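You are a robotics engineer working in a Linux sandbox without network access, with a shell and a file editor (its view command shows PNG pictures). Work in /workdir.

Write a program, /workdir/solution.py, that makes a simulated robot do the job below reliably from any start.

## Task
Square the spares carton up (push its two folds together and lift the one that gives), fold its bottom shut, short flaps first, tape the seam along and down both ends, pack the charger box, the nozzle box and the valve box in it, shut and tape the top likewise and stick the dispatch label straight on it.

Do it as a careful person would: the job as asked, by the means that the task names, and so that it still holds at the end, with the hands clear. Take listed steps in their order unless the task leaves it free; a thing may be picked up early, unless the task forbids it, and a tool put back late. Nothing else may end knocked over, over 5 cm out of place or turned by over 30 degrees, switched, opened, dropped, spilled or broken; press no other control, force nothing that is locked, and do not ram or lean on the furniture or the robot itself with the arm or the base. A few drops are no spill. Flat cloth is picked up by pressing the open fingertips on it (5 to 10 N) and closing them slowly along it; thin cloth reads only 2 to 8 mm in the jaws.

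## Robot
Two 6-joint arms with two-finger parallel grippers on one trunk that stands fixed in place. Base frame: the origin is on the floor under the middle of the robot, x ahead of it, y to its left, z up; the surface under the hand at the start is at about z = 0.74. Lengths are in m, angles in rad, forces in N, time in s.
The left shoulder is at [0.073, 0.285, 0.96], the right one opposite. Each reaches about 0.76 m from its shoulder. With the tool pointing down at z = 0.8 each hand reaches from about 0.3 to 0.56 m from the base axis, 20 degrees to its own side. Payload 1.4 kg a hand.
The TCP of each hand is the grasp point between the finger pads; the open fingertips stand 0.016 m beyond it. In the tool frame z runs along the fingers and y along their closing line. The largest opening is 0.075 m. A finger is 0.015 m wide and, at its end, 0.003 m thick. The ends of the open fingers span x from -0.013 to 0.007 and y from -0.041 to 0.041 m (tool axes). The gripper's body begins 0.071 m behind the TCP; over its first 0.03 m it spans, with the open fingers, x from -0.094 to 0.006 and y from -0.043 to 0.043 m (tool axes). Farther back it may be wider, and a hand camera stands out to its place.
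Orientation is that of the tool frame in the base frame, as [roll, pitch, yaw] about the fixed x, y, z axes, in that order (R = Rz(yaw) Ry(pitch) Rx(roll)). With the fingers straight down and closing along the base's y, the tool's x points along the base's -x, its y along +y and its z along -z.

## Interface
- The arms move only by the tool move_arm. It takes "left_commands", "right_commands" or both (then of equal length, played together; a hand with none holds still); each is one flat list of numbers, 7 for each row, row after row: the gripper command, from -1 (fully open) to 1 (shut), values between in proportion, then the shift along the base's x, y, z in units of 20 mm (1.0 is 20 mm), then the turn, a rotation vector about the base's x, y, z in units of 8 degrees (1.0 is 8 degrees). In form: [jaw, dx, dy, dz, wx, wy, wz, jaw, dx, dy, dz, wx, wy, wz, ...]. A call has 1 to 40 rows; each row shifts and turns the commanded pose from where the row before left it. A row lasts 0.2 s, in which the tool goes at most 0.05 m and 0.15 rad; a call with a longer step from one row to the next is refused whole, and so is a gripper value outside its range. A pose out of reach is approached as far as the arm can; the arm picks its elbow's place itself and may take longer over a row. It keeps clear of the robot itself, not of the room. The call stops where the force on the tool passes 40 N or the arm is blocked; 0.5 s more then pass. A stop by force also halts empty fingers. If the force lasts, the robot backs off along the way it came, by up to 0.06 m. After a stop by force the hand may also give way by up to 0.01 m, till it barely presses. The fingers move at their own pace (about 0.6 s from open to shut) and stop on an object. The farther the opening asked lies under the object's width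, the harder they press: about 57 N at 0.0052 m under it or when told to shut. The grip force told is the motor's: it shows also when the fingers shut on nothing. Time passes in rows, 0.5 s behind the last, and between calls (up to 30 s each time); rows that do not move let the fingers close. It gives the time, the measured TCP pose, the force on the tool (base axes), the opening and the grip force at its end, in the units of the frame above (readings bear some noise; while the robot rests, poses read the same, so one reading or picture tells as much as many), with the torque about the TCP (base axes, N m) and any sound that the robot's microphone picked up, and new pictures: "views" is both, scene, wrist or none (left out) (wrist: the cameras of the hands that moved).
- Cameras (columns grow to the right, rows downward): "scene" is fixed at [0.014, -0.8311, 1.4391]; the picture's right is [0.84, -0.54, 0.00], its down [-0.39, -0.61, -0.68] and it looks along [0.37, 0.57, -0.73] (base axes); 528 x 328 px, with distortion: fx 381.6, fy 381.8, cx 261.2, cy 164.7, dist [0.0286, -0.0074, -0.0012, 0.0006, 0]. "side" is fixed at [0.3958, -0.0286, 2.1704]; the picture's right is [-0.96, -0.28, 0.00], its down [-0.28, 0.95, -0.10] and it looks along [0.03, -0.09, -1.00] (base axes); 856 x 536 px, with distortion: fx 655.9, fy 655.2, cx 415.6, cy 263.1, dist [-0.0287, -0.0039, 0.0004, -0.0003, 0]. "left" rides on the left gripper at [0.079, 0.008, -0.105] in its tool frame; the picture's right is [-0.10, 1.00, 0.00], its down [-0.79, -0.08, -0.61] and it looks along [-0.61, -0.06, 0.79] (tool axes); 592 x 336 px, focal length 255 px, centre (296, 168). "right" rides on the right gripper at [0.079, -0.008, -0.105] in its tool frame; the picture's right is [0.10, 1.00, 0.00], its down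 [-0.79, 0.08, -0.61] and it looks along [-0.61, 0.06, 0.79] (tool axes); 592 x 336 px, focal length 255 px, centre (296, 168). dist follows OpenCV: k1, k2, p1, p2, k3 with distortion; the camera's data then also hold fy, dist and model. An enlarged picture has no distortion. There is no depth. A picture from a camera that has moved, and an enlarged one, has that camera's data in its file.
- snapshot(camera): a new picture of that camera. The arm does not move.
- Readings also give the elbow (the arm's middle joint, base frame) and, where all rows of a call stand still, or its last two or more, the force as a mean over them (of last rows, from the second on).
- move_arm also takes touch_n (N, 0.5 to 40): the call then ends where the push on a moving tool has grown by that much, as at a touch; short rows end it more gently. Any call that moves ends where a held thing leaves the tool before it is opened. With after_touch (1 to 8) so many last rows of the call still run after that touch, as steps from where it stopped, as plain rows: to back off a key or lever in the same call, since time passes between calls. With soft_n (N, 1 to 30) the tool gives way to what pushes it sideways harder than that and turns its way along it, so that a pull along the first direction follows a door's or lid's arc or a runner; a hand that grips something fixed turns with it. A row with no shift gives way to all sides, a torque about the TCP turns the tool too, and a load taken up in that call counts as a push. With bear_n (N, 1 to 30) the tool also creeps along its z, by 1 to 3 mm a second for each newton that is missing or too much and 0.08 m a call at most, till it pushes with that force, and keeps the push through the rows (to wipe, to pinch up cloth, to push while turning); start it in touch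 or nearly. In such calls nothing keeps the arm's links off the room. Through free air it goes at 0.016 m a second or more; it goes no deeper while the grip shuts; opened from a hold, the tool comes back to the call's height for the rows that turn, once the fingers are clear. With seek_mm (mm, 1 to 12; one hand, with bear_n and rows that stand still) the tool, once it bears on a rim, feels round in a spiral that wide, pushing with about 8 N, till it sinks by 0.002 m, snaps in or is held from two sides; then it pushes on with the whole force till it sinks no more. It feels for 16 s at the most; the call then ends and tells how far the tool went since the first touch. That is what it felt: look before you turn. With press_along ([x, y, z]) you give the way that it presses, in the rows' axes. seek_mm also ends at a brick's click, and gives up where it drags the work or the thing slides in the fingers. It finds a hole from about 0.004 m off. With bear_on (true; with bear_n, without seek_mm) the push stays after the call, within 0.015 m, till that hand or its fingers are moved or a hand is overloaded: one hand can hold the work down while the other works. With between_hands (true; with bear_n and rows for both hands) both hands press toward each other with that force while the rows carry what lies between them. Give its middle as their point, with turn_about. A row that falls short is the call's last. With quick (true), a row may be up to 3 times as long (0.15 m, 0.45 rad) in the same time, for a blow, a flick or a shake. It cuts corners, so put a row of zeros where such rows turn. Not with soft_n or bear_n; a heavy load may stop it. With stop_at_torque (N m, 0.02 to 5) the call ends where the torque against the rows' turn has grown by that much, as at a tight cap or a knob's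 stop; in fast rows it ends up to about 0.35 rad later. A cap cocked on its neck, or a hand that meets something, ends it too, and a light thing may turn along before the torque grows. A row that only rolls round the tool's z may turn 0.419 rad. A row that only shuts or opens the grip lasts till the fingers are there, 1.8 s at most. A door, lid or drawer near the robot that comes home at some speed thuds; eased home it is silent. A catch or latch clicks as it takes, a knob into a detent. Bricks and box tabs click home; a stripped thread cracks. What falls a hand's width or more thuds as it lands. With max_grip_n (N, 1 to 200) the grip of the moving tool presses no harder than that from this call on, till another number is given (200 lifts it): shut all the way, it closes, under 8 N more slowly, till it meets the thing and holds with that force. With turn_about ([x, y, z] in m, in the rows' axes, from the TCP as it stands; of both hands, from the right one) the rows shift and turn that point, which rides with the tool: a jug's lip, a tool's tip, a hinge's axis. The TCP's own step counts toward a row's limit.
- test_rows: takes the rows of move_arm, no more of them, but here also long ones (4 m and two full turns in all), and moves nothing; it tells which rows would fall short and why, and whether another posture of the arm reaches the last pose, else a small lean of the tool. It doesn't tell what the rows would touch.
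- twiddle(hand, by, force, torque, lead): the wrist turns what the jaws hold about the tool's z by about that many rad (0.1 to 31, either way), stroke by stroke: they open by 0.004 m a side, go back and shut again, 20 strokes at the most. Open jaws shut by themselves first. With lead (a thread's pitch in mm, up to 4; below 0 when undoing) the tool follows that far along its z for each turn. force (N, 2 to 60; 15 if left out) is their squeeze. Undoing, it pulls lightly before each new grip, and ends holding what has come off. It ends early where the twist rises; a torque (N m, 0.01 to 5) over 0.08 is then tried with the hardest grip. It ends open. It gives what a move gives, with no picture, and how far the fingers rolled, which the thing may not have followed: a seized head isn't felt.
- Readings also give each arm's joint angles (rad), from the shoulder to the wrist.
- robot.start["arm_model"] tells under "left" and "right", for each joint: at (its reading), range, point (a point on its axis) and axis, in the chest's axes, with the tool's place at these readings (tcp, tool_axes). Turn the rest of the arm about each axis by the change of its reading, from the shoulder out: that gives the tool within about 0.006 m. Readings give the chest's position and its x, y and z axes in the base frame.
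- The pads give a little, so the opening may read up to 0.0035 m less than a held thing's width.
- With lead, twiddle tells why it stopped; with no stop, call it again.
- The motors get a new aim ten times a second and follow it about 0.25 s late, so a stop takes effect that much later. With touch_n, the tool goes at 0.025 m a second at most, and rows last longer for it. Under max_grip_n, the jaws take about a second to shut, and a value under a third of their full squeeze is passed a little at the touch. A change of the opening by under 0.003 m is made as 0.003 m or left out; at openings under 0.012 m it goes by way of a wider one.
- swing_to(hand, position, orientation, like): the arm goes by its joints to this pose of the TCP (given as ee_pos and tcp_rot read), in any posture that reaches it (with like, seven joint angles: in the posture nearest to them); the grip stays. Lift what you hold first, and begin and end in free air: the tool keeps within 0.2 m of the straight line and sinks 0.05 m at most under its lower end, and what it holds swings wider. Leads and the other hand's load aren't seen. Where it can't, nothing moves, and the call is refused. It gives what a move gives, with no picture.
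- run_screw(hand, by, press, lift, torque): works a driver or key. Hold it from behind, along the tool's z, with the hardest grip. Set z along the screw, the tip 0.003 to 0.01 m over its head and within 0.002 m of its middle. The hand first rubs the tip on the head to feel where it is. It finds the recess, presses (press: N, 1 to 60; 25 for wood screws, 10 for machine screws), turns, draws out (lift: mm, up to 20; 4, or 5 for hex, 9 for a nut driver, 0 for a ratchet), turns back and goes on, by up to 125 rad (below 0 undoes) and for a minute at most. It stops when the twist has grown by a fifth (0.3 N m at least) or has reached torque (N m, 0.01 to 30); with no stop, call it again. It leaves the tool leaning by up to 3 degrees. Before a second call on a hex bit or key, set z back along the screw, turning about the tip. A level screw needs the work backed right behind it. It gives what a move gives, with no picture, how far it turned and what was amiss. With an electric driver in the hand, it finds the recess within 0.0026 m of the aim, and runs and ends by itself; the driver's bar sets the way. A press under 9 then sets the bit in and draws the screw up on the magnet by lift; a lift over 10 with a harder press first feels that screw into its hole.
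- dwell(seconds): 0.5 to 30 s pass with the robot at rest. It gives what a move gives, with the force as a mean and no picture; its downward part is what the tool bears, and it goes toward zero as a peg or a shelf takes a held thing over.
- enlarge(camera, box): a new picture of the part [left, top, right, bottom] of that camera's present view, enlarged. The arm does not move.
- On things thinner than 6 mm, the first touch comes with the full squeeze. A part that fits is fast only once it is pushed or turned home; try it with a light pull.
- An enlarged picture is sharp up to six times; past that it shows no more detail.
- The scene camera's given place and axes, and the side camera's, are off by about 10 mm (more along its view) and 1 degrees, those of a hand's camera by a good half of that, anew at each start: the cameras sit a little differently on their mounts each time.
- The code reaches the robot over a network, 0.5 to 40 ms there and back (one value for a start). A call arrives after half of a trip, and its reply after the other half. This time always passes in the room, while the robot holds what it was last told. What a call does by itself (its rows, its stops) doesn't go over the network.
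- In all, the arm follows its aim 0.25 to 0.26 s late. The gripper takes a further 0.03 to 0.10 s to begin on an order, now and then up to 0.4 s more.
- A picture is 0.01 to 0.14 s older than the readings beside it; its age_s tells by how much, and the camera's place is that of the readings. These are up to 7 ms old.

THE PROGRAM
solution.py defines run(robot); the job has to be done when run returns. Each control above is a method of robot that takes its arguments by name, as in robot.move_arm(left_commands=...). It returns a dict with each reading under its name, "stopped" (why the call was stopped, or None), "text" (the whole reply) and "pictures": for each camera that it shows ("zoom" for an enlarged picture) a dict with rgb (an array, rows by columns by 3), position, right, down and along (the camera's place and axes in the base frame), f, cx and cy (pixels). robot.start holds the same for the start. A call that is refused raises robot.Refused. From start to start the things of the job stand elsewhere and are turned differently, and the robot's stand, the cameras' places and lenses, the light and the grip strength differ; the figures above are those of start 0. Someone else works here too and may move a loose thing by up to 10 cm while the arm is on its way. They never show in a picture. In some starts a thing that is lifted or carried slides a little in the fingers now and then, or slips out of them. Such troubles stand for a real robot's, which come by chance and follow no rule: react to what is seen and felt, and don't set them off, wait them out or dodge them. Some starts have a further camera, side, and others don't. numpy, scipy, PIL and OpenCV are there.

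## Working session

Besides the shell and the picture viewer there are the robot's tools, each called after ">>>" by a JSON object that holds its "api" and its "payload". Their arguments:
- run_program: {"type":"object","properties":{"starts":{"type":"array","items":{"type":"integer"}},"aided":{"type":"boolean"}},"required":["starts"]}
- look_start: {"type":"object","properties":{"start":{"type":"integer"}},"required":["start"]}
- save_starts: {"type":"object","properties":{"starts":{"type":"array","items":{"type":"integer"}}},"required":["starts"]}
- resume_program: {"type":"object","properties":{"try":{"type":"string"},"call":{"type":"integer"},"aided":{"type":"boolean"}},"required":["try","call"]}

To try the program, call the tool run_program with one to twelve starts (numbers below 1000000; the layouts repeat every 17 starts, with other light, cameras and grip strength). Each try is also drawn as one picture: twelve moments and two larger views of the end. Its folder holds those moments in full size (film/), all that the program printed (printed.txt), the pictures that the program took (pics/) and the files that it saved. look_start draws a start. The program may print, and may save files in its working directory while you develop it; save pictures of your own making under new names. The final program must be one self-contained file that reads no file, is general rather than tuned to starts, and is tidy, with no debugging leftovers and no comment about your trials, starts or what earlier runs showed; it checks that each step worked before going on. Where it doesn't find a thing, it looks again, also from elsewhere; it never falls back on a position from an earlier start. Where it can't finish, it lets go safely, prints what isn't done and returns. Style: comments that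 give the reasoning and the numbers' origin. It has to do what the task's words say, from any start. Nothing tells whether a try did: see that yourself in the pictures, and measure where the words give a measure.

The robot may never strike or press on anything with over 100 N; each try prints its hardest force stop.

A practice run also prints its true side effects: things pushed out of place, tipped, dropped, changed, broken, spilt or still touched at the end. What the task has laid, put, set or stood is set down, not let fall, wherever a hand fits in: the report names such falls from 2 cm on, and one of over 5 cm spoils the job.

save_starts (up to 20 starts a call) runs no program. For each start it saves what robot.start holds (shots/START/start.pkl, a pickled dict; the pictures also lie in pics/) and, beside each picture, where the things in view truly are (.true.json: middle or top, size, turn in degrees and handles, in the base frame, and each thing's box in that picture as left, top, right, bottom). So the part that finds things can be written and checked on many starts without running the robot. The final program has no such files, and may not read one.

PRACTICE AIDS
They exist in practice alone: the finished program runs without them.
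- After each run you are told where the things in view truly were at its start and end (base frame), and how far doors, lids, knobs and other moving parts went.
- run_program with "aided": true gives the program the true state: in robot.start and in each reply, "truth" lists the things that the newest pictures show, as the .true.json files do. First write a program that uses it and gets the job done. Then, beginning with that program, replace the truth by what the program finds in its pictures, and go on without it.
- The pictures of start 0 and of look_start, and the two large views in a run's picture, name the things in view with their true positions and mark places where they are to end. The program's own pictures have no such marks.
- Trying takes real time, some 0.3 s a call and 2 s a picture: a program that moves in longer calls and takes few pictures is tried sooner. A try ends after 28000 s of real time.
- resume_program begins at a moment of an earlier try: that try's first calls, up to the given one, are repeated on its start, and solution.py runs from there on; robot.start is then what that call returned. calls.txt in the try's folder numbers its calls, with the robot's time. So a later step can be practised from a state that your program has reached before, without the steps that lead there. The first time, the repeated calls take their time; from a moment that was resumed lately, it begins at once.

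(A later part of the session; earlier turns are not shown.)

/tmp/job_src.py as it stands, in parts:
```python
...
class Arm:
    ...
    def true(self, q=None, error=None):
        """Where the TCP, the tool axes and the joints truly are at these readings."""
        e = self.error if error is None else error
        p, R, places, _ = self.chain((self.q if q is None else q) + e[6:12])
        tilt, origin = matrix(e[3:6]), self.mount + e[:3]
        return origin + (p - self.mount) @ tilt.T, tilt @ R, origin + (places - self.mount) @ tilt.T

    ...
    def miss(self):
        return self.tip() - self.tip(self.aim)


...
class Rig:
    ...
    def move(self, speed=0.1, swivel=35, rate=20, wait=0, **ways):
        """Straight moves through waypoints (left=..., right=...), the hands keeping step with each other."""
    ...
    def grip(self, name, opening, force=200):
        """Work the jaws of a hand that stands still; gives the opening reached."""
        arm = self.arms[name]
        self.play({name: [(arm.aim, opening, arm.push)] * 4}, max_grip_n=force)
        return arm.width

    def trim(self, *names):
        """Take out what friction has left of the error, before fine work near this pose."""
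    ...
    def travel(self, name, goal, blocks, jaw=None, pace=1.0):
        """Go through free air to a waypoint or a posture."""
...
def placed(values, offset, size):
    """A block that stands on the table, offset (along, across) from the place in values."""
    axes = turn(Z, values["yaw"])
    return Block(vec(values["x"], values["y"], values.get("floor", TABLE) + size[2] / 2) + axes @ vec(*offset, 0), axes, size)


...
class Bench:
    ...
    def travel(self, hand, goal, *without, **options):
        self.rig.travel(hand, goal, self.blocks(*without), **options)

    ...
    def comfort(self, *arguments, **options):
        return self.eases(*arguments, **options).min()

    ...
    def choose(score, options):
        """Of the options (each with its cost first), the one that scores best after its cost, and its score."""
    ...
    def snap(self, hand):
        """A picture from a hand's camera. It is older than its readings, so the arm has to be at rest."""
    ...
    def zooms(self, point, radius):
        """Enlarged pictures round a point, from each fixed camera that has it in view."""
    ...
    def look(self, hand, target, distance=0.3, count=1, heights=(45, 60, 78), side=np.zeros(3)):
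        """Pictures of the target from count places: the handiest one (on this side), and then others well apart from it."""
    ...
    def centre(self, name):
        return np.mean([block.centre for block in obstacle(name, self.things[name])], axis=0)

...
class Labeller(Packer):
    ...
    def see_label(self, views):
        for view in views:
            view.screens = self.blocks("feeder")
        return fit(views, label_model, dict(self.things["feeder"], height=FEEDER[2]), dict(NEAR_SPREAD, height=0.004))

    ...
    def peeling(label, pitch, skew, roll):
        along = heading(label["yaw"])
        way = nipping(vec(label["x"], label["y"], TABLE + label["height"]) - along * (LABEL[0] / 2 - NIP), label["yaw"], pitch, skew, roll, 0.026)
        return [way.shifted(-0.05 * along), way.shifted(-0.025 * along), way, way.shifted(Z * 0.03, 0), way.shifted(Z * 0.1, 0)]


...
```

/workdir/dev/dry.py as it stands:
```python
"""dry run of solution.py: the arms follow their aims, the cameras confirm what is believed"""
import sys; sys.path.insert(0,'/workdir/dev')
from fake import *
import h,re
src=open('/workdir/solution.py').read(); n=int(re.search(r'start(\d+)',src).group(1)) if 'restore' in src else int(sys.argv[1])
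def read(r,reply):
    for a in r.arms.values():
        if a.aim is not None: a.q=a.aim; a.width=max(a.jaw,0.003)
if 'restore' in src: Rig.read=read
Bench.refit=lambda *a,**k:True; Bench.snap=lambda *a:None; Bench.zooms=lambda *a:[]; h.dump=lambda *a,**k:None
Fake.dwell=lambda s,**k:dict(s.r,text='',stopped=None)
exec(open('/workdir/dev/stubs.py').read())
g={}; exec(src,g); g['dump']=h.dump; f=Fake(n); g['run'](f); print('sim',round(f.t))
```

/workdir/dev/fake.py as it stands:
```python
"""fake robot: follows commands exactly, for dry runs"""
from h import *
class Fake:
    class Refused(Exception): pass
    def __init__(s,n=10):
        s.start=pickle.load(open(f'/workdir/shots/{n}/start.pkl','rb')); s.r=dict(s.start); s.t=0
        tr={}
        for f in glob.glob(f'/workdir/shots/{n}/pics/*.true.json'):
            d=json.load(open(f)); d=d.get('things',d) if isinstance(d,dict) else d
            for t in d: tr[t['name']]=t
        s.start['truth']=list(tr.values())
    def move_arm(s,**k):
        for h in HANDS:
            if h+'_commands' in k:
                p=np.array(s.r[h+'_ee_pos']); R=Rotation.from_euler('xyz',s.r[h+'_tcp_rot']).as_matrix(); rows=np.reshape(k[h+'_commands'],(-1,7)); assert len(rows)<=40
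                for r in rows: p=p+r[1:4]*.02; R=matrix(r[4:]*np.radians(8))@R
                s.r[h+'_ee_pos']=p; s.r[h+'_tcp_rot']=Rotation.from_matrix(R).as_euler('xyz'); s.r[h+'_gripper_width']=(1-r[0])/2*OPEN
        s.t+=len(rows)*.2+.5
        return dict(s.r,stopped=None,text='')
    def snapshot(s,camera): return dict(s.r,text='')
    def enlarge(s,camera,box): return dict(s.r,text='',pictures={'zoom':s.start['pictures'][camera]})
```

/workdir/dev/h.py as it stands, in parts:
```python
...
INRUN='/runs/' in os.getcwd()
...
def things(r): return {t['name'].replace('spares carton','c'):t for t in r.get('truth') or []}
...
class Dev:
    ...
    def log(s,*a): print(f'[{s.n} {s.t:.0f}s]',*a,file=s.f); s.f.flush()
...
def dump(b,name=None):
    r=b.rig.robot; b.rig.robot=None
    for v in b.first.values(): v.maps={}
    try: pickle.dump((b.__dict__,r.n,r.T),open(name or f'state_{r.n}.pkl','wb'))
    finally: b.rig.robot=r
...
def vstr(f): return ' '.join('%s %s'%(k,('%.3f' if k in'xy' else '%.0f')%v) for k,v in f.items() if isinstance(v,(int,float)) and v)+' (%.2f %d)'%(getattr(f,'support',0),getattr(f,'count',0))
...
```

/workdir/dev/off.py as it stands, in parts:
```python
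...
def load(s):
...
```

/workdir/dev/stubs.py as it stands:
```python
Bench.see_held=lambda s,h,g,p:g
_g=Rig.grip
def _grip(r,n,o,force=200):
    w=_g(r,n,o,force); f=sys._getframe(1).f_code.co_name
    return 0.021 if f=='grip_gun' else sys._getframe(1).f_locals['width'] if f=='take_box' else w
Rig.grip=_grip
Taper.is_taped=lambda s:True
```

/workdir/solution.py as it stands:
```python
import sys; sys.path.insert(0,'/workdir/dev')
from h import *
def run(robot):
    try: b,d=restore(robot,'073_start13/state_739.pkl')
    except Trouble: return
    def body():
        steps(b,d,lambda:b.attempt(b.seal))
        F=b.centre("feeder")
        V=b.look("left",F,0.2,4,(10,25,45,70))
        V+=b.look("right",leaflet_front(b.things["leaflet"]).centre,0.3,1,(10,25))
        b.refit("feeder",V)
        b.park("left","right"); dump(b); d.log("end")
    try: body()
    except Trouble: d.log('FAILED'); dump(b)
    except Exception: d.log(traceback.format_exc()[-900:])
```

```bash
cd /workdir; cat src/g_flaps.py src/i_pack.py
```

```text
# ---------------------------------------------------------------------------------------------
# Folding the flaps
# ---------------------------------------------------------------------------------------------

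SHORTS, LONGS = FLAPS[:2], FLAPS[2:]
LONG_ANGLES = [-18, 0, 8, 17, 28, 40, 52, 64, 77, 90, 70, 35]


def on_flap(carton, name, R, reach, along=0.0, force=0.0, jaw=0.0):
    """Fingertips on a flap's outer face, reach from its hinge and along (u or w) from its middle, pushing it shut."""
    hinge, out, normal = carton.flap(name)
    return tip_at(hinge + out * reach + carton.wall(name)[1] * along - normal * 0.008, R, jaw, normal * force)


def hand_options(toward, tilt, roll=0, span=(15, 8, 20)):
    """Tool axes round a favourite bearing, tilt and roll, up to two spans from it, each with a cost for how far off it is."""
    steps = np.stack(np.meshgrid(*[np.arange(-2, 3)] * 3), -1).reshape(-1, 3)
    return [(0.03 * step @ step, pointing(*(step * span + (toward, tilt, roll)))) for step in steps]


class Folder(Squarer):
    """Folds the upper flaps."""

    def press(self, **ways):
        """Take hands through waypoints that push. Creases differ in stiffness, and a fingertip that ran ahead of its flap
        would slide toward the hinge; so each push is corrected by how far the finger stays behind, before it goes on.
        A hand that pinches the carton holds against the pushes."""
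        extra, shift = dict.fromkeys(ways, 0.0), dict.fromkeys(ways, np.zeros(3))
        for stage in zip(*ways.values()):
            for _ in range(3):
                goals = {hand: Way(way.p + shift[hand], way.R, way.jaw, self.arms[hand].bearable(unit(way.push) * max(norm(way.push) + extra[hand], 0.5)))
                         for hand, way in zip(ways, stage)}
                against = -sum(way.push for way in goals.values()) * vec(1, 1, 0)
                self.rig.move(speed=0.06, **goals, **{hand: arm.here(push=against) for hand, arm in self.arms.items() if arm.holds() and hand not in ways and not arm.weight})
                misses, lags = {hand: self.arms[hand].miss() + shift[hand] for hand in ways}, []
                for hand, miss in misses.items():
                    arm, along = self.arms[hand], unit(goals[hand].push)
                    lags.append(-miss @ along)
                    extra[hand] = np.clip(extra[hand] + 0.7 * lags[-1] / (along @ arm.give(arm.q) @ along), -3, 5)
                    shift[hand] = np.clip(shift[hand] - 0.5 * (miss + along * lags[-1]), -0.012, 0.012)
                if max(map(norm, misses.values())) < 0.009:
                    break
            self.note(" .")
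            if max(lags) > 0.025:
                raise Trouble("a flap is stuck")

    @staticmethod
    def pinch(carton, along, slant, facing):
        """Open fingers round the near flap's edge, slanted along it."""
        hinge, out, _ = carton.flap("near", 0)
        return Way(hinge + out * (FLAP - 0.016) + carton.u * along, frame(carton.u * sin(slant) - out * cos(slant), carton.u * facing), 0.045)

    def unpinch(self, hand):
        if self.arms[hand].holds():
            self.rig.move(**{hand: self.arms[hand].here()})
            self.rig.grip(hand, 0.045)
            self.rig.move(**{hand: self.arms[hand].here().back(0.04).shifted(Z * 0.03)})

    def come_to(self, angles, pinch=False, **jobs):
        """Bring hands before their flaps, and give their waypoints for pushing the flaps through these angles and letting them back.
        A hand's job is its flap, contact(carton, axes, angle, pushing) that gives a waypoint, and the tool axes to choose from.
        An empty carton slides at under 1 N, so for a single push the other hand may first pinch the near flap."""
        peak, other = np.argmax(angles), self.other(next(iter(jobs)))

        def stages():
            # The tube turns square about its near wall while the first short flap goes in.
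            first, wall = self.carton, self.carton.wall("near")[0]
            cartons = [first.but(shear=first.shear + (90 - first.shear) * ramp(i, 1.5, 2),
                                 **{name: a + first.values[name] * (1 - max(a, 0) / angles[peak]) * (i < peak) for name, _, _ in jobs.values()}) for i, a in enumerate(angles)]
            return [c.but(**dict(zip("xy", c.centre + wall - c.wall("near")[0]))) for c in cartons]

        def path(hand, turns):
            return [jobs[hand][1](carton, R, a, 0 < i <= peak) for i, (carton, R, a) in enumerate(zip(cartons, turns, angles))]

        cartons, turns, goals = stages(), {}, {}
        beside = [other.here(0, other.push)] * 8 + [None] * len(angles) if other.push.any() else None
        for hand, (_, _, options) in jobs.items():
            turns[hand], ease = self.plan_turns(hand, lambda turns: path(hand, turns), options, cartons, beside)
            beside = path(hand, turns[hand])
            self.note("plan", hand, *dict.fromkeys("%d/%d" % (wrap(bearing(R[:, 2]) - self.carton.yaw), np.degrees(np.arccos(-R[2, 2]))) for R in turns[hand]), ease, truth=False)
            if ease < -0.5:
                raise Trouble(f"the {hand} hand has no room at the carton")
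        if not other.push.any():
            self.park(hand)
        if pinch:
            grip, ease = self.choose(lambda *grip: self.comfort(other.name, [self.pinch(self.carton, *grip)] * len(angles), "carton", touched=self.carton.blocks(), beside=beside),
                                     [(0, other.side * along, -other.side * slant, facing) for along in (0.06, 0.09) for slant in range(-20, 61, 10) for facing in (1, -1)])
            self.note("pinch", grip, ease, truth=False)
            self.travel(other.name, self.pinch(self.carton, *grip).back(0.05))
        for hand in jobs:
            self.travel(hand, path(hand, turns[hand])[0].back(0.02))
        self.glance("carton", *HANDS)
        cartons = stages()
        ways = {hand: path(hand, turns[hand]) for hand in jobs}
        self.rig.move(speed=0.06, **{hand: way[0] for hand, way in ways.items()}, **({other.name: self.pinch(self.carton, *grip)} if pinch else {}))
        self.rig.trim(*jobs)
        if pinch and self.rig.grip(other.name, 0) < 0.0012:
            raise Trouble("the near flap was missed")
        self.things["carton"] = cartons[peak].values
        return [way[1:] for way in ways.values()]

    def let_back(self, rests, **ways):
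        """Hands let their flaps spring back to about the angles in rests, and leave."""
        self.rig.move(speed=0.06, **{hand: ways[hand] + [ways[hand][-1].back(0.04)] if hand in ways else arm.here() for hand, arm in self.arms.items()})
        self.things["carton"] = dict(self.carton.values, **rests)
        for hand in HANDS:
            self.unpinch(hand)
        self.see_carton(hands=[])

    def push_short(self, hand, depth):
        """Press the short flap on this hand's side to that angle; gives the waypoints for letting it back.

        Pushed from both ends, the tube would shear flat. Held by its near wall and pushed by two open fingertips
        abreast, it turns square; and once the flap is half in, that keeps it square."""
        name, side, u, w = SHORTS[hand == "right"], self.arms[hand].side, self.carton.u, self.carton.w
        angles = [a for a in (-20, -3, 8, 18, 30, 43, 56, 70, 85, 100, 116, 132, 145) if a < depth - 6] + [depth]
        back = [a for a in (125, 100, 70) if a < depth]

        def contact(carton, R, angle, pushing):
            abreast = np.cross(carton.flap(name, min(angle, 43))[2], R[:, 2])
            R = frame(R[:, 2], np.cross(abreast * (abreast @ R[:, 1]), R[:, 2]))
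            return on_flap(carton, name, R, 0.062, -0.012 * (angle < 80) - 0.03 * (angle > 60 and depth < 100), np.interp(angle, (0, 15, 150), (1, 3, 6)) * pushing, OPEN * (angle < 80 and (pushing or angle < 0)))

        options = [(abs(ahead) / 60 + abs(lean - 30) / 200, turn(u, ahead) @ turn(w, side * lean) @ frame(-Z, facing * u))
                   for ahead in range(-6, 31, 6) for lean in range(0, 49, 8) for facing in (1, -1)]
        (ways,) = self.come_to(angles + back, pinch=True, **{hand: (name, contact, options)})
        self.press(**{hand: ways[:-len(back)]})
        return ways[-len(back):]

    def crease(self, hand):
        """Press a short flap far into the carton, so that it stays down: a crease keeps 0.65 of a bend beyond 15 degrees."""
        name = SHORTS[hand == "right"]
        back = self.push_short(hand, 156 + 2 * (self.carton.values[name] > 60))
        self.rig.call("dwell", seconds=3)
        self.let_back({name: 88}, **{hand: back})

    def long_job(self, hand):
        """The left hand works along the far flap, the right hand from in front of the near one."""
        name, yaw = LONGS[hand == "left"], self.carton.yaw

        def contact(carton, R, angle, pushing):
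            return on_flap(carton, name, R, np.interp(carton.values[name], (40, 80), (0.074, 0.066)), self.arms[hand].side * 0.015,
                           np.interp(angle, (0, 15, 77, 90), (1, 3, 4, 7)) * pushing)

        return name, contact, hand_options(yaw + 8, 50, 0, (8, 7, 10)) if hand == "left" else hand_options(yaw + 125, 42)

    def fold_longs(self):
        """Fold both long flaps right down, at once so that the pushes cancel. Let go, they come half way back and keep the short flaps in."""
        left, right = self.come_to(LONG_ANGLES, **{hand: self.long_job(hand) for hand in HANDS})
        self.press(left=left[:-2], right=right[:-2])
        self.rig.call("dwell", seconds=5)       # a crease that is held takes a little more set
        self.let_back(dict.fromkeys(LONGS, 50), left=left[-2:], right=right[-2:])

    def latch(self):
        """With boxes under it, the right short flap cannot be creased. It is held down till the far flap has come over it."""
        self.push_short("right", 92)
        self.unpinch("left")
        (ways,) = self.come_to(LONG_ANGLES, left=self.long_job("left"))
        self.press(left=ways[:7])
        self.things["carton"] = dict(self.carton.values, far=LONG_ANGLES[7])
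        self.park("right")
        self.note("right off")
        self.press(left=ways[7:-2])
        self.let_back({"far": 50, "right end": 88}, left=ways[-2:])

    def shut(self):
        """Short flaps first, then the long ones, till those rest low enough for one hand to shut both."""
        # Long flaps jam on a short one that stands up by over 5 degrees.
        for hand in ("left", "left", "right") if self.packed else ("right", "left") * 2:
            if self.carton.values[SHORTS[hand == "right"]] < 86.5 and self.carton.values["far"] < 30:
                self.latch() if self.packed and hand == "right" else self.crease(hand)
        for _ in range(3):
            if min(self.carton.values[name] for name in LONGS) < 45:
                self.fold_longs()

    def hold_shut(self, beside):
        """The left hand's open fingertips come down astride the seam, shut both long flaps and keep them so.
        It leaves room for the right hand to come to the waypoint beside."""
        def stages():
            first = min(self.carton.values[name] for name in LONGS)
            return [self.carton.but(**dict.fromkeys(LONGS, angle)) for angle in np.linspace(first, 90, 5)[[0, 0, 1, 2, 3, 4]]]

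        def path(turns):
            ways = []
            for i, (carton, R) in enumerate(zip(stages(), turns)):
                hinge, out, _ = carton.flap("far")
                jaw = np.clip(WIDTH + 0.13 * out @ carton.w, 0.05, OPEN)
                height = hinge[2] + out[2] * (WIDTH - jaw) / 2 / -(out @ carton.w) + 0.007 + 0.03 * (i == 0)
                ways.append(tip_at(vec(*carton.centre[:2], height) - carton.u * 0.07, R, jaw, -Z * (0, 1, 4, 6, 8, 11)[i]))
            return ways

        options = [(tilt / 300, pointing(self.carton.yaw + off, tilt)) for off in (0, 8) for tilt in range(25, 66, 5)]
        turns, ease = self.plan_turns("left", path, options, stages(), [self.arms["right"].here(0)] * 5 + [beside])
        self.note("plan hold", *dict.fromkeys("%d/%d" % (wrap(bearing(R[:, 2]) - self.carton.yaw), np.degrees(np.arccos(-R[2, 2]))) for R in turns), ease, truth=False)
        self.travel("left", path(turns)[0])
        self.glance("carton", "left")
        self.rig.trim("left")
        self.press(left=path(turns)[1:])
        self.things["carton"] = stages()[-1].values
        self.glance("carton", "left")
        if self.arms["left"].tip()[2] > self.carton.top[2] + 0.012:
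            raise Trouble("the long flaps are not shut")


# ---------------------------------------------------------------------------------------------
# Turning the carton over, and packing it
# ---------------------------------------------------------------------------------------------

PIVOT = vec(0, -0.06, -0.02)    # where the upturned carton is taken between two fingertips: level with its centre of mass
FLOOR = TABLE + 2 * BOARD
BOX_GRIP = 12                   # N: ample for 0.3 kg, and no danger to a light box
# The boxes' places across the carton: two side by side, and the third on top of the first.
# All go into the right part, to leave room for creasing the left flap.
SLOTS = (-0.036, 0.038, -0.026)


def box_grasp(name, slant, facing):
    """Across the box's width, 6 mm under its top, the fingers slanted along its length."""
    return new_grasp(Z * (BOXES[name][0][2] / 2 - 0.006), turn(Y, -slant) @ frame(-Z, -facing * X))


def picking(values, grasp, twist, aside):
    """Waypoints down to a box on the table, from either end (twist). If the hand leans aside, the box tilts to fit the jaws."""
    block = box_block(values)
    axes = block.axes @ turn(Z, twist)
    way = Way(holding(grasp, block.centre, axes).p, axes @ turn(X, aside) @ grasp["tool"], min(2 * block.half[1] + 0.024, OPEN))
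    return [way.back(0.05).shifted(Z * 0.02), way.back(0.025), way]


class Packer(Taper):
    """Turns the carton onto its taped bottom and fills it."""

    @staticmethod
    def swinging(carton, goal, hand, R):
        """One hand's waypoints for laying the carton down at goal: to the end wall, the squeeze, the swing, and away."""
        side = 1 if hand == "right" else -1
        first, last = carton.centre + carton.axes @ PIVOT, goal.centre - goal.axes @ PIVOT
        clear = TABLE + norm(PIVOT + vec(0, -WIDTH / 2 - BOARD, carton.foot))       # at this height its foot leaves the table

        def way(pivot, held, gap, force=0.0, lift=0.0):
            outward = held.u * side
            return tip_at(pivot + outward * (LENGTH / 2 + BOARD + 0.003 + gap), turn(Z, held.yaw - carton.yaw) @ R, 0, Z * lift - outward * force)

        return [way(first + Z * 0.03, carton, 0.04), way(first, carton, 0.015), way(first, carton, 0, 1), way(first, carton, 0, 6),
                way(vec(*(first + 0.03 * carton.w)[:2], clear), carton, 0, 6, 0.7), way(vec(*last[:2], clear + 0.004), goal, 0, 6, 0.7),
                way(last, goal, 0, 6), way(last, goal, 0), way(last + Z * 0.02, goal, 0.04)]

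    def lay_down(self):
        """Lift the carton between two fingertips near its front, so that it swings onto its back wall, open toward the robot."""
        def ease(hand, R):
            ways = self.swinging(carton, goal, hand, R)
            sweep = Block(carton.centre + carton.axes @ PIVOT, carton.axes, (LENGTH + 2 * BOARD, 0.36, 0.16))
            return min(self.comfort(hand, ways[:4], "carton", touched=[sweep]), self.comfort(hand, ways[4:], "carton"))

        def room(goal):
            return min(1, self.room(np.vstack([goal.points(), goal.points() + goal.w * 0.03 + Z * 0.04]), "carton") / 0.02)

        carton, (x, y) = self.carton, self.spot()
        goals = [(abs(dx - 0.05) * 4 + abs(dy) * 4 + abs(yaw + 74) / 100, carton.but(x=x + dx, y=y + dy, yaw=yaw, lying=True, sealed=True, **dict.fromkeys(FLAPS, 0.0)))
                 for dx in (0.01, 0.03, 0.05, 0.07) for dy in (-0.03, 0, 0.03) for yaw in (-82, -74, -66)]
        (goal,), goal_ease = self.choose(lambda goal: min(room(goal), self.plan_rearing(goal)[0] + 0.3), goals)
        turns = {}
        for hand, toward in zip(HANDS, (0, 160)):
            (turns[hand],), hand_ease = self.choose(lambda R: ease(hand, R), hand_options(carton.yaw + toward, 46, 0, (20, 8, 45)))
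            self.note("swing", hand, wrap(bearing(turns[hand][:, 2]) - carton.yaw), np.degrees(np.arccos(-turns[hand][2, 2])), hand_ease, goal.centre, goal.yaw, goal_ease, truth=False)
        for hand in HANDS:
            self.travel(hand, self.swinging(carton, goal, hand, turns[hand])[0])
        self.glance("carton", *HANDS)
        ways = {hand: self.swinging(self.carton, goal, hand, turns[hand]) for hand in HANDS}
        self.maybe = [self.carton.values, goal.values]
        for first, last, wait in ((1, 2, 0), (2, 4, 0.4), (4, 6, 1.5), (6, 7, 0.4)):
            self.rig.move(speed=0.05, wait=wait, **{hand: way[first:last] for hand, way in ways.items()})
            self.note(" .", norm(self.arms["left"].tip() - self.arms["right"].tip()))
            if first == 1:
                self.rig.trim(*HANDS)
            elif abs(norm(self.arms["left"].tip() - self.arms["right"].tip()) - LENGTH - 0.012) > 0.02:
                raise Trouble("the carton is not between the fingertips")
        self.things["carton"] = goal.values
        self.rig.move(speed=0.05, **{hand: way[7:] for hand, way in ways.items()})
        self.see_carton()

    def entering(self, name, grasp, along, slant, facing, tilt, twist):
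        """Waypoints from above the flaps down to the box's place. The hand is wider than a box, so it tilts toward the middle;
        the box then lands on an edge."""
        carton, across, (origin, axes) = self.carton, SLOTS[len(self.packed)], held(grasp)
        support = FLOOR + (BOXES[self.packed[0]][0][2] if len(self.packed) == 2 else 0)
        upright = turn(carton.w, -slant) @ frame(-Z, -facing * carton.u)
        R = turn(Z, twist) @ turn(carton.u, tilt * np.sign(across)) @ upright
        length, _, height = np.abs(carton.axes.T @ R @ axes) @ BOXES[name][0] / 2
        middle = vec(*carton.centre[:2], support + height) + carton.u * min(along, LENGTH / 2 - 0.011 - length)
        way = Way(middle + carton.w * across - R @ origin, R, BOXES[name][0][1] + 0.009)
        above = Way(vec(*middle[:2] - 0.015 * carton.u[:2], carton.top[2] + FLAP + height + 0.03) - upright @ origin, upright, way.jaw)
        return [above] + [way.shifted(Z * h) for h in (0.13, 0.07, 0.02, 0)]

    def entries(self, name):
        """The ways of taking this box into the carton: (ease, hand, and the arguments of entering)."""
        found, walls = [], self.carton.blocks()
        for hand, slants, facings in (("right", range(8, 41, 8), (1, -1)), ("left", (32, 40, 48, 56), (1,))):
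            for slant in slants:
                for facing in facings:
                    grasp = box_grasp(name, slant, facing)
                    options = [(tilt / 60 + abs(twist) / 60 + (0.06 - along) * 3, along, slant, facing, tilt, twist)
                               for along in (0.015, 0.03, 0.045, 0.06) for tilt in (4, 10, 16) for twist in (-8, 0, 8)]
                    entry, ease = self.choose(lambda *o: self.comfort(hand, self.entering(name, grasp, *o), "carton", name, touched=walls), options)
                    found.append((ease, hand, entry))
        best = max(ease for ease, _, _ in found)
        return [entry for entry in found if entry[0] >= min(0.4, best)]

    def plan_box(self, values, entries):
        """The hand, the pick (grasp, twist, aside) and the entry that suit a box at this place best, and how well they do."""
        name, options = values["name"], {}
        for entry_ease, hand, entry in entries:
            for off, twist, aside in product((0, -8, 8, -16), (0, 180), (0, -12, 12)):
                key, cost = (hand, entry[1] + off, entry[2], twist, aside), (1 - entry_ease) / 3 + abs(off) / 40 + abs(aside) / 40
                if cost < options.get(key, (9,))[0]:
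                    options[key] = cost, hand, (box_grasp(name, *key[1:3]), twist, aside), entry
        return self.choose(lambda hand, pick, _: self.comfort(hand, picking(values, *pick), name), options.values())

    def plan_relay(self, name, entries):
        """The left hand's pick, a free place from which the box can be packed, and the twist to set it down with."""
        def putting(goal):
            return self.choose(lambda pick, twist: self.comfort("left", picking(goal, pick[0], twist, 0), name),
                               [(1 - merit, pick, twist) for merit, pick in picks for twist in (0, 180)])

        def score(goal):
            rim = box_block(goal).spheres(0.015)[:, :3]
            room = min(self.room(rim, name), rim[:, 0].min() - self.table_edge) / 0.028
            if room < 1 or putting(goal)[1] < 0.3:
                return min(room, 1) - 9
            return min(self.plan_box(goal, entries)[1] / 0.7, 1)

        picks = [(box_grasp(name, slant, 1), twist, aside) for slant, twist, aside in product(range(-24, 61, 12), (0, 180), range(-24, 25, 12))]
        picks = [(self.comfort("left", picking(self.things[name], *pick), name) - abs(pick[2]) / 60, pick) for pick in picks]
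        picks = sorted(picks, key=lambda pair: -pair[0])[:8]
        goals = [(np.hypot(x - 0.38, y - 0.02) + abs(yaw + 20) / 500, dict(name=name, x=x, y=y, yaw=yaw))
                 for x, y, yaw in product(np.arange(0.22, 0.6, 0.035), np.arange(-0.1, 0.25, 0.035), range(-100, 80, 30))]
        (goal,), ease = self.choose(score, goals)
        (pick, twist), _ = putting(goal)
        return pick, goal, twist, min(ease, self.comfort("left", picking(self.things[name], *pick), name))

    def take_box(self, hand, name, pick):
        arm, (_, width, _), grasp = self.arms[hand], BOXES[name][0], pick[0]
        self.park(self.other(hand).name)
        self.travel(hand, picking(self.things[name], *pick)[0])
        self.glance(name, hand)
        _, near, way = picking(self.things[name], *pick)
        self.rig.move(speed=0.06, **{hand: near})
        self.rig.trim(hand)
        self.rig.move(speed=0.05, **{hand: way})
        self.note("take", arm.miss())
        if abs(self.rig.grip(hand, 0, BOX_GRIP) - width) > 0.008:
            raise Trouble(f"the {name} was missed")
        arm.cargo, arm.weight, arm.weight_at = Block(*held(grasp), BOXES[name][0]).spheres(0.018), 1.5, held(grasp)[0]
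        self.taken = name, hand, self.things.pop(name), pick
        self.rig.move(speed=0.06, **{hand: arm.here().shifted(Z * 0.06)})

    def see_box(self, hand):
        name, _, _, (grasp, _, _) = self.taken
        return self.see_held(hand, grasp, lambda centre, axes: box_parts(name, centre, axes))

    def set_down(self, hand, ways):
        """Lower a box along these waypoints, let go of it once it bears, and leave by the same way."""
        arm, shut = self.arms[hand], [Way(way.p, way.R) for way in ways]
        try:
            self.rig.move(speed=0.07, **{hand: shut[:-1]})
            self.rig.trim(hand)
            self.rig.move(speed=0.04, **{hand: Way(shut[-1].p, shut[-1].R, None, -Z * (arm.weight + 0.5))}, wait=0.2)
            self.note("down", arm.miss())
            if arm.miss()[2] > 0.018:
                raise Trouble("something is in the box's way")
            arm.let_go()
            self.rig.move(**{hand: shut[-1]})
            self.rig.grip(hand, ways[-1].jaw)
        finally:
            self.rig.move(speed=0.08, **{hand: [way for way in shut[-2:0:-1] if way.p[2] > arm.here().p[2]] + shut[:1]})
        self.taken = None

    def put_box(self, hand, values, twist, aside=0):
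        """Set the held box down on the table."""
        way = picking(values, self.taken[3][0], twist, aside)[-1]
        self.travel(hand, way.shifted(Z * 0.06, 0))
        way = picking(values, self.see_box(hand), twist, aside)[-1]
        self.set_down(hand, [way.shifted(Z * h) for h in (0.06, 0.015, 0)])
        self.things[values["name"]] = values

    def pack_box(self, name):
        """Put a box into the carton; if no grasp serves at both ends, the left hand first moves it to a better place."""
        self.refresh(name)
        entries = self.entries(name)
        (hand, pick, entry), ease = self.plan_box(self.things[name], entries)
        self.note("box", name, hand, np.array(entry), pick[1:], ease, truth=False)
        if ease < 0.3:
            pick, goal, twist, ease = self.plan_relay(name, entries)
            self.note("relay", goal["x"], goal["y"], goal["yaw"], pick[1:], ease, truth=False)
            self.take_box("left", name, pick)
            self.put_box("left", goal, twist)
            self.refresh(name)
            (hand, pick, entry), ease = self.plan_box(self.things[name], entries)
            self.note("box", hand, np.array(entry), pick[1:], ease, truth=False)
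        self.take_box(hand, name, pick)
        self.travel(hand, self.entering(name, pick[0], *entry)[0], jaw=0)
        self.glance("carton", hand)
        self.set_down(hand, self.entering(name, self.see_box(hand), *entry))
        self.packed.append(name)
```

```bash
cd /workdir; cat src/h_tape.py; tail -30 runs/076_start13/printed.txt; ls runs/076_start13/pics | tail -12
```

```text
# ---------------------------------------------------------------------------------------------
# Taping
# ---------------------------------------------------------------------------------------------

GUN_MIDDLE, GUN_WEIGHT = vec(0.015, 0, 0), 5.4
# For taping the gun is held near its middle, with the camera toward the nose; only so can the wrist take it over both ends.
TAPING = new_grasp(vec(-0.049, 0.0175, 0.002), np.eye(3))
# For sliding it over the table, the hand is the other way round, and may lean to reach farther.
SHIFTING = [(abs(aside) / 30 + abs(slant - 25) / 60 - 4 * (along + 0.08), new_grasp(vec(along, 0.0175, 0.002), turn(X, aside) @ frame(vec(sin(slant), 0, cos(slant)), -X)))
            for along in (-0.08, -0.11, -0.135) for slant in (15, 25, 35) for aside in (0, -10, -20)]
# The roller's way from the right end over the top to the left end. Each station gives its middle's place (to the left of the
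# top's middle, and above it), the gun's lean (0: nose down, 90: nose back along the seam), and the push (to the left, down).
# Tape sticks where the roller presses with 3 N. At 35 degrees back from a face, the blade cuts it.
END = LENGTH / 2 + BOARD + ROLLER_RADIUS
BEFORE = (-END - 0.03, -0.05, -12, 0, 0)
UP_THE_END = [(-END, -0.05, -12, 1, 0), (-END, -0.05, -12, 6.5, 0), (-END, -0.03, -9, 6.5, 0), (-END, -0.018, -5, 6, 0), (-END, -0.009, -2, 6, 0),
              (-END, -0.009, -2, 0.5, 0), (-END, 0.02, 2, 0, 0), (-0.114, 0.02, 5, 0, 0), (-0.114, 0.012, 5, 0, 1),
              *[(s, 0.012, 8, 0, 7.5) for s in (-0.114, -0.09, -0.06, -0.03)]]
DOWN_THE_END = [*[(s, 0.012, lean, 0, 7.5) for s, lean in ((-0.01, 18), (0.01, 28), (0.03, 38), (0.05, 47), (0.07, 55), (0.09, 62), (0.104, 66), (0.114, 68))],
                (0.114, 0.012, 68, 0, 0.5), (END + 0.006, 0.016, 70, 0, 0), (END + 0.006, -0.008, 70, 0, 0), (END, -0.008, 70, -1, 0), (END, -0.008, 70, -6.5, 0),
                (END, -0.03, 67, -6.5, 0), (END, -0.057, 64, -6.5, 0)]
CUTTING = [(END, -0.057, lean, -4, 0) for lean in (55, 47, 41, 35)]


def apart(first, last):
    return vec(last["x"] - first["x"], last["y"] - first["y"], wrap(last["yaw"] - first["yaw"]))


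def moved(values, by):
    return dict(x=values["x"] + by[0], y=values["y"] + by[1], yaw=values["yaw"] + by[2])


class Taper(Folder):
    """Works the tape gun with the right hand."""

    def carry_gun(self, grasp):
        arm, (origin, axes) = self.arms["right"], held(grasp)
        self.grasp = grasp
        arm.cargo = np.c_[origin + GUN_SPHERES[:, :3] @ axes.T, GUN_SPHERES[:, 3]]
        arm.weight, arm.weight_at, arm.point = GUN_WEIGHT, origin + axes @ GUN_MIDDLE, origin + axes @ ROLLER

    def station(self, along, height, lean, ahead, down):
        carton = self.carton
        axes = turn(carton.w, -lean) @ np.column_stack([-Z, -carton.u, carton.w])
        return holding(self.grasp, carton.top - carton.u * along + Z * height - axes @ ROLLER, axes, 0, -carton.u * ahead - Z * down)

    def gun_ease(self, grasp, values):
        way = holding(grasp, *lying_gun(values), 0.06)
        return self.comfort("right", [way.back(0.07), way], "gun")

    def keep_home(self):
        """The gun belongs where it lay before the robot touched it; if someone else has moved it since, that place moves along."""
        now = self.things["gun"]
        self.gun_home, self.gun_left = moved(self.gun_home or now, apart(self.gun_left or now, now)), now

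    def grip_gun(self, grasp):
        def way(distance):
            return holding(grasp, *lying_gun(self.things["gun"]), 0.06).back(distance)

        self.travel("right", way(0.07))
        self.glance("gun", "right")
        self.keep_home()
        self.gun_left = None
        self.rig.move(speed=0.06, right=way(0.03))
        self.rig.trim("right")
        self.rig.move(speed=0.05, right=way(0))
        if not 0.017 < self.rig.grip("right", 0) < 0.027:
            raise Trouble("the gun's handle was missed")

    def leave_gun(self, values):
        arm = self.arms["right"]
        arm.let_go()
        self.things["gun"], self.taken = values, None
        self.rig.move(right=arm.here())
        self.rig.grip("right", 0.06)
        self.rig.move(right=arm.here().back(0.07))
        self.refresh("gun")
        self.keep_home()

    def shift_gun(self, goal):
        """Slide the gun over the table to another place."""
        (grasp,), ease = self.choose(lambda grasp: min(self.gun_ease(grasp, values) for values in (self.things["gun"], goal)), SHIFTING)
        self.note("shifting", grasp["at"][0], grasp["tool"][:, 2], ease, truth=False)
        self.grip_gun(grasp)
        first = self.things["gun"]
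        self.rig.move(speed=0.06, swivel=20, right=[holding(grasp, *lying_gun(moved(first, share * apart(first, goal)))) for share in (0.33, 0.67, 1)])
        self.leave_gun(goal)

    def ready_gun(self):
        """Where the wrist cannot roll or reach as far as the taping grip needs, the gun is first shifted on the table."""
        def score(goal):
            sweep = [b.corners() for f in (0.5, 1) for b in obstacle("gun", moved(first, f * apart(first, goal)))]
            return min(self.gun_ease(TAPING, goal), self.room(np.vstack(sweep), "gun") / 0.03, (goal["x"] - self.table_edge - 0.1) / 0.05)

        self.park("left")
        self.refresh("gun")
        first = self.things["gun"]
        if self.gun_ease(TAPING, first) < 0.3:
            (goal,), ease = self.choose(score, [(2 * np.hypot(dx, dy) + twist / 150, moved(first, (dx, dy, twist)))
                                                for dx in (0, -0.04, -0.08) for dy in (-0.04, 0, 0.04) for twist in range(0, 61, 10)])
            self.note("shift gun", np.array([goal[k] - first[k] for k in NEAR_SPREAD]), ease, truth=False)
            self.shift_gun(goal)

    def tidy_gun(self):
        """Slide the gun back to where it belongs."""
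        for _ in range(3):
            self.refresh("gun")
            self.keep_home()
            off = apart(self.things["gun"], self.gun_home)
            if norm(off[:2]) < 0.02 and abs(off[2]) < 10:
                return
            self.shift_gun(self.gun_home)
        raise Trouble("the tape gun is not back in its place")

    def take_gun(self):
        self.grip_gun(TAPING)
        self.taken = "gun", "right", self.things.pop("gun"), None
        self.carry_gun(TAPING)
        self.rig.move(speed=0.06, right=self.arms["right"].here().shifted(Z * 0.07))

    def see_gun(self):
        self.carry_gun(self.see_held("right", self.grasp, gun_parts))

    def return_gun(self):
        origin, axes = lying_gun(self.taken[2])
        self.travel("right", holding(self.grasp, origin + Z * 0.07, axes))
        self.see_gun()
        self.rig.move(speed=0.06, right=holding(self.grasp, origin + Z * 0.012, axes))
        self.rig.trim("right")
        self.rig.move(speed=0.03, right=holding(self.grasp, origin - Z * 0.003, axes))
        self.leave_gun(self.taken[2])

    def roll(self, stations):
        """Take the roller through stations, while the left hand bears down on the carton and takes half of the sideways push.
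        Where the roller presses, it shows how far the face lies from where it was thought; the later stations allow for that.
        Friction and the tape's pull hold the roller back, so its aim is moved on by as much as it stays behind."""
        (left, right), lead = self.arms.values(), np.zeros(3)
        for station in stations:
            way = self.station(*station)
            free = np.array([d for d, force in zip((self.carton.u, Z), station[3:]) if not force])
            lead = lead @ free.T @ free
            for _ in range(4):
                self.rig.move(speed=0.04, swivel=20, right=Way(way.p + self.felt_off + lead, way.R, 0, right.bearable(way.push)),
                              left=left.here(push=left.bearable(vec(*-way.push[:2] / 2, -10))))
                miss = right.miss() + lead
                face = unit(way.push) * (miss @ unit(way.push)) if norm(way.push) > 5 else np.zeros(3)
                self.felt_off = np.clip(self.felt_off + face, -0.015, 0.015)
                if max(norm(free @ miss), norm(face)) < 0.004:
                    break
                lead = np.clip(lead - 0.7 * miss @ free.T @ free, -0.025, 0.025)
            self.note(" .", np.array(station), *[np.round(vec(-self.carton.u @ m, self.carton.w @ m, m[2]) * 1e3) for m in (miss, self.felt_off)], _, truth=False)
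            if norm(miss) > 0.025 or norm(left.miss()) > 0.03 or not right.holds():
                raise Trouble("the roller is off its way")

    def feel_top(self):
        """The height of the top for the laden hand, by a touch with the roller beside the seam."""
        right, way = self.arms["right"], self.station(-0.095, 0.012, 0, 0, 0).shifted(-0.06 * self.carton.w)
        self.travel("right", way.shifted(Z * 0.04))
        self.see_gun()
        way = self.station(-0.095, 0.012, 0, 0, 0).shifted(-0.06 * self.carton.w)
        self.rig.move(speed=0.05, right=[way, Way(way.p, way.R, 0, -5 * Z)], wait=0.2)
        self.felt_off = Z * np.clip(right.miss()[2], -0.015, 0.015)
        self.note("top", self.felt_off, truth=False)
        self.rig.move(right=[way, way.shifted(Z * 0.04)])

    def anchor(self, ways):
        """The left hand's shut fingertips on the far flap, out of the way of the gun as the right hand takes these waypoints."""
        carton = self.carton

        def way(along, R):
            return tip_at(carton.top + carton.u * along + carton.w * 0.062 + Z * 0.004, R, 0, -7 * Z)

        options = [(cost + abs(along + 0.05), along, R) for cost, R in hand_options(carton.yaw - 38, 55, -30, (10, 8, 15)) for along in (-0.07, -0.04)]
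        best, ease = self.choose(lambda *o: self.comfort("left", [way(*o)] * len(ways), "carton", touched=carton.blocks(), beside=ways), options)
        self.note("anchor", best[0], wrap(bearing(best[1][:, 2]) - carton.yaw), ease, truth=False)
        return way(*best)

    def tape(self):
        """Tape the seam in one stroke: up the right end, along the top and down the left end."""
        left, right = self.arms.values()
        self.ready_gun()
        self.carry_gun(TAPING)      # for planning only
        self.hold_shut(self.station(*UP_THE_END[-1]))
        right.let_go()
        self.take_gun()
        self.feel_top()
        self.travel("right", self.station(*BEFORE))
        self.see_gun()
        self.rig.move(right=self.station(*BEFORE))
        self.rig.trim("right")
        self.roll(UP_THE_END)
        self.note("up")
        anchor = self.anchor([self.station(*s) for s in DOWN_THE_END + CUTTING])
        self.rig.move(left=[left.here(), left.here().shifted(Z * 0.03), anchor.shifted(Z * 0.03), anchor.shifted(0), anchor])
        self.note("anchored")
        self.felt_off *= Z
        self.roll(DOWN_THE_END)
        self.rig.heard = ""
        for station in CUTTING:
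            if "snap" not in self.rig.heard:
                self.roll([station])
        self.rig.move(speed=0.06, right=[right.here(), right.here().shifted(-0.025 * self.carton.u)])
        self.rig.move(left=[left.here(), left.here().shifted(Z * 0.05)])
        self.note("taped")
        self.park("left")
        self.return_gun()

    def tape_seen(self, views):
        """How much redder than the card beside it the seam looks at best: at points along the top, and down each end.
        It is NaN where no view shows it."""
        carton = self.carton
        spots = [(carton.top + carton.u * s, Z) for s in np.arange(-0.11, 0.111, 0.01)] \
            + [(carton.top + side * carton.u * (LENGTH / 2 + BOARD) - Z * depth, side * carton.u) for side in (-1, 1) for depth in (0.015, 0.025, 0.035)]
        points, normals = map(np.array, zip(*spots))
        best = np.full(len(points), np.nan)
        for view in views:
            view.screens = self.blocks("carton")
            redness = cv2.GaussianBlur(np.log((view.rgb[..., 0] + 10.0) / (view.rgb[..., 2] + 10.0)), (0, 0), 1)
            for side in (-1, 1):
                pairs = points[:, None] + vec(0.008, 0.05)[:, None] * side * carton.w
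                seen = view.sees(pairs).all(1) & ((unit(view.pose()[0] - points) * normals).sum(1) > 0.25)
                best = np.fmax(best, np.where(seen, sample(redness, view.project(pairs)) @ vec(1, -1), np.nan))
        return best

    def is_taped(self):
        """Whether the long flaps are down, and tape shows all along the seam and 35 mm down both ends."""
        views = []
        for count in (1, 3):
            for hand, arm in self.arms.items():
                outward = self.carton.u * arm.side
                views += self.zooms(self.carton.centre, 0.25) + self.look(hand, self.carton.centre + outward * 0.1, 0.3, count, (25, 40, 55), outward)
            self.refit("carton", views)
            redder = self.tape_seen(views)
            self.note("tape", " ".join("%.0f" % (10 * v) for v in redder), truth=False)
            if (redder > 0.18).all():       # tape gives 0.3 to 0.7, bare card under 0.1
                break
        return not (redder <= 0.18).any() and min(self.carton.values[name] for name in LONGS) > 80

    def seal(self):
        """Tape the seam; if that leaves a gap, a second strip goes over the first."""
        for _ in range(2):
            self.tape()
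            if self.is_taped():
                self.taped += 1
                return
        raise Trouble("the tape has gaps")
937_right.json
937_right.png
939_left.json
939_left.png
941_left.json
941_left.png
943_left.json
943_left.png
945_left.json
945_left.png
947_right.json
947_right.png
```

```bash
cd /workdir; cat dev/S; tail -8 runs/076_start13/log.txt; ls runs/076_start13/*.pkl; python - <<'E'
import json,glob
for f in sorted(glob.glob('/workdir/shots/13/pics/*.true.json'))[:2]:
    d=json.load(open(f)); d=d.get('things',d) if isinstance(d,dict) else d
    for t in d:
        if 'label' in t['name'] or 'leaflet' in t['name'] or 'feeder' in t['name']: print(t)
E
dev/S 076_start13 939 941 943 945 947
```

```text
#!/usr/bin/env python
"""S RUN n [width]: sheet of the last n pictures of a run (or of named ones) -> pics/a.png"""
import sys,glob
from PIL import Image
d=glob.glob(f'/workdir/runs/{sys.argv[1]}*')[0]; a=sys.argv[2:]
fs=sorted(glob.glob(d+'/pics/*.png'),key=lambda f:int(f.split('/')[-1].split('_')[0]))
fs=fs[-int(a[0][1:]):] if a[0][0]=='-' else [glob.glob(d+f'/pics/{int(k):03d}_*.png')[0] if k.isdigit() else d+'/'+k for k in a]
W=560; ims=[Image.open(f).convert('RGB') for f in fs]; ims=[i.resize((W,int(i.height*W/i.width))) for i in ims]
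H=max(i.height for i in ims); C=min(len(ims),2 if len(ims)<5 else 3); S=Image.new('RGB',(W*C,H*-(-len(ims)//C)))
for k,i in enumerate(ims): S.paste(i,((k%C)*W,(k//C)*H))
S.save('/workdir/pics/a.png'); print([f.split('/')[-1] for f in fs])
[844 976s] held slid [ 4. -1. -8.] turned [ 0. -6. -1.] (0.87 112) | vs truth [-2.  3.  4.]
[855 989s] refresh gun x 0.490 y -0.570 yaw 46 (0.70 160) | gun -3,3,1(0.70 160)
[863 998s] is_taped carton left end 96 right end 84 near 89 far 86 x 0.393 y -0.215 yaw -64 shear 90 sealed 1 (0.76 599) | sh 89 b -,-,-,- t 99,90,90,90 wall(0.476,-0.175,0.792) yaw -64 tilt 90
[863 998s] tape 8 9 9 9 9 8 8 8 7 7 7 7 7 6 6 6 6 6 6 6 6 7 9 6 6 6 7 7 7 |  |
[863 998s] DONE 
[863 998s] cpu 11
[873 1015s] body feeder x 0.587 y 0.126 yaw 6 (0.57 234) | fee -11,4,0(0.57 234)
[875 1026s] end
runs/076_start13/fit_745g.pkl
runs/076_start13/fit_749c.pkl
runs/076_start13/fit_763c.pkl
runs/076_start13/fit_767g.pkl
runs/076_start13/fit_855g.pkl
runs/076_start13/fit_863c.pkl
runs/076_start13/fit_873f.pkl
runs/076_start13/gun_776.pkl
runs/076_start13/gun_782.pkl
runs/076_start13/gun_844.pkl
runs/076_start13/joints.pkl
runs/076_start13/state_863.pkl
runs/076_start13/state_875.pkl
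{'name': 'dispatch label', 'centre': [0.598, 0.122, 0.815], 'size': [0.076, 0.114, 0.0], 'yaw': -84.0, 'tilt': 0, 'foot_top_z': [0.814, 0.816], 'box': [116, 227, 155, 254]}
{'name': 'dispatch label', 'centre': [0.598, 0.122, 0.815], 'size': [0.076, 0.114, 0.0], 'yaw': -84.0, 'tilt': 0, 'foot_top_z': [0.814, 0.816], 'box': [456, 250, 471, 259]}
['939_left.png', '941_left.png', '943_left.png', '945_left.png', '947_right.png']
```

View /workdir/pics/a.png

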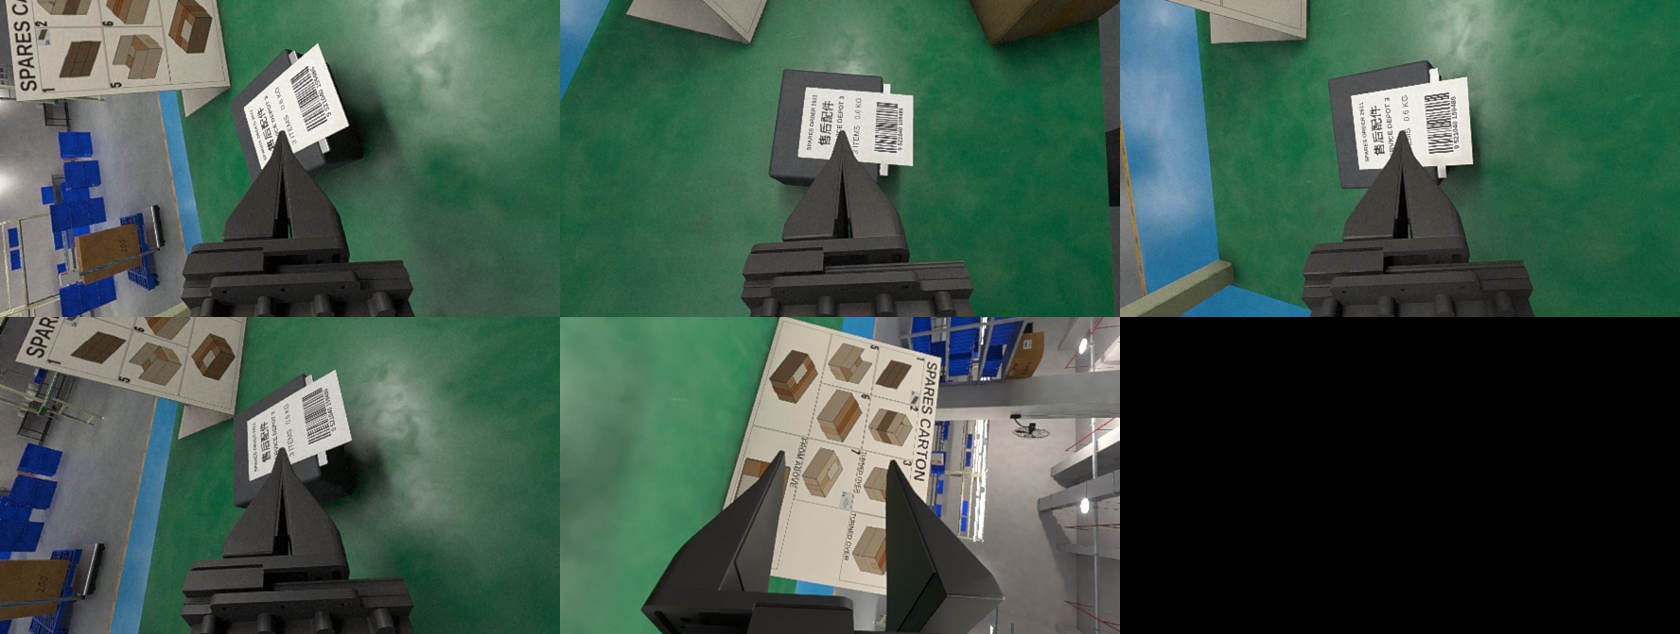

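```bash
cd /workdir; cat > /tmp/body.py <<'E'
rig,left=b.rig,b.arms['left']
F=b.centre("feeder"); fv=b.things['feeder']
V=b.look("left",vec(fv['x'],fv['y'],.815),0.2,3,(35,55,78))
L=b.see_label(V) if INRUN else dict(fv,height=.075); d.log(vstr(Fit(L)),L['height'],getattr(L,'support',0))
opts=[(p/60+abs(s)/60,p,s,r) for p in (0,5,10,15,20,30) for s in (-30,-15,0,15,30) for r in (90,-90)]
o,e=b.choose(lambda *o:b.comfort('left',b.peeling(L,*o),'feeder',touched=[placed(fv,(FEEDER_BACK+.01,0),FEEDER)]),opts); d.log(o,e)
W=b.peeling(L,*o)
b.travel('left',W[0]); rig.move(speed=.05,left=W[1]); rig.trim('left'); b.snap('left'); d.log(left.miss())
rig.move(speed=.03,left=W[2]); rig.trim('left'); b.snap('left'); d.log(left.miss()); b.L=L; b.o=o
dump(b)
d.log(rig.grip('left',0)); b.snap('left'); b.zooms(W[2].p,.15); d.log(d.T.get('dispatch label'))
rig.move(speed=.03,left=W[3]); b.snap('left'); b.zooms(W[2].p,.15); d.log(d.T.get('dispatch label'))
rig.move(speed=.05,left=W[4]); b.snap('left'); b.zooms(W[4].p,.15); d.log(d.T.get('dispatch label'),left.width)
dump(b)
E
dev/R 076_start13/state_875 "$(cat /tmp/body.py)"; python dev/dry.py
```

```text
[878 0s] x 0.587 y 0.126 yaw 6 height 0 (0.00 0) 0.075 0
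[878 0s] [15, 0, 90] 1.0
[881 0s] [0. 0. 0.]
[883 0s] [0. 0. 0.]
[884 0s] 0.003
[884 0s] {'name': 'dispatch label', 'centre': [0.598, 0.122, 0.815], 'size': [0.076, 0.114, 0.0], 'yaw': -84.0, 'tilt': 0, 'foot_top_z': [0.814, 0.816], 'box': [116, 227, 155, 254]}
[885 0s] {'name': 'dispatch label', 'centre': [0.598, 0.122, 0.815], 'size': [0.076, 0.114, 0.0], 'yaw': -84.0, 'tilt': 0, 'foot_top_z': [0.814, 0.816], 'box': [116, 227, 155, 254]}
[886 0s] {'name': 'dispatch label', 'centre': [0.598, 0.122, 0.815], 'size': [0.076, 0.114, 0.0], 'yaw': -84.0, 'tilt': 0, 'foot_top_z': [0.814, 0.816], 'box': [116, 227, 155, 254]} 0.003
sim 26
```

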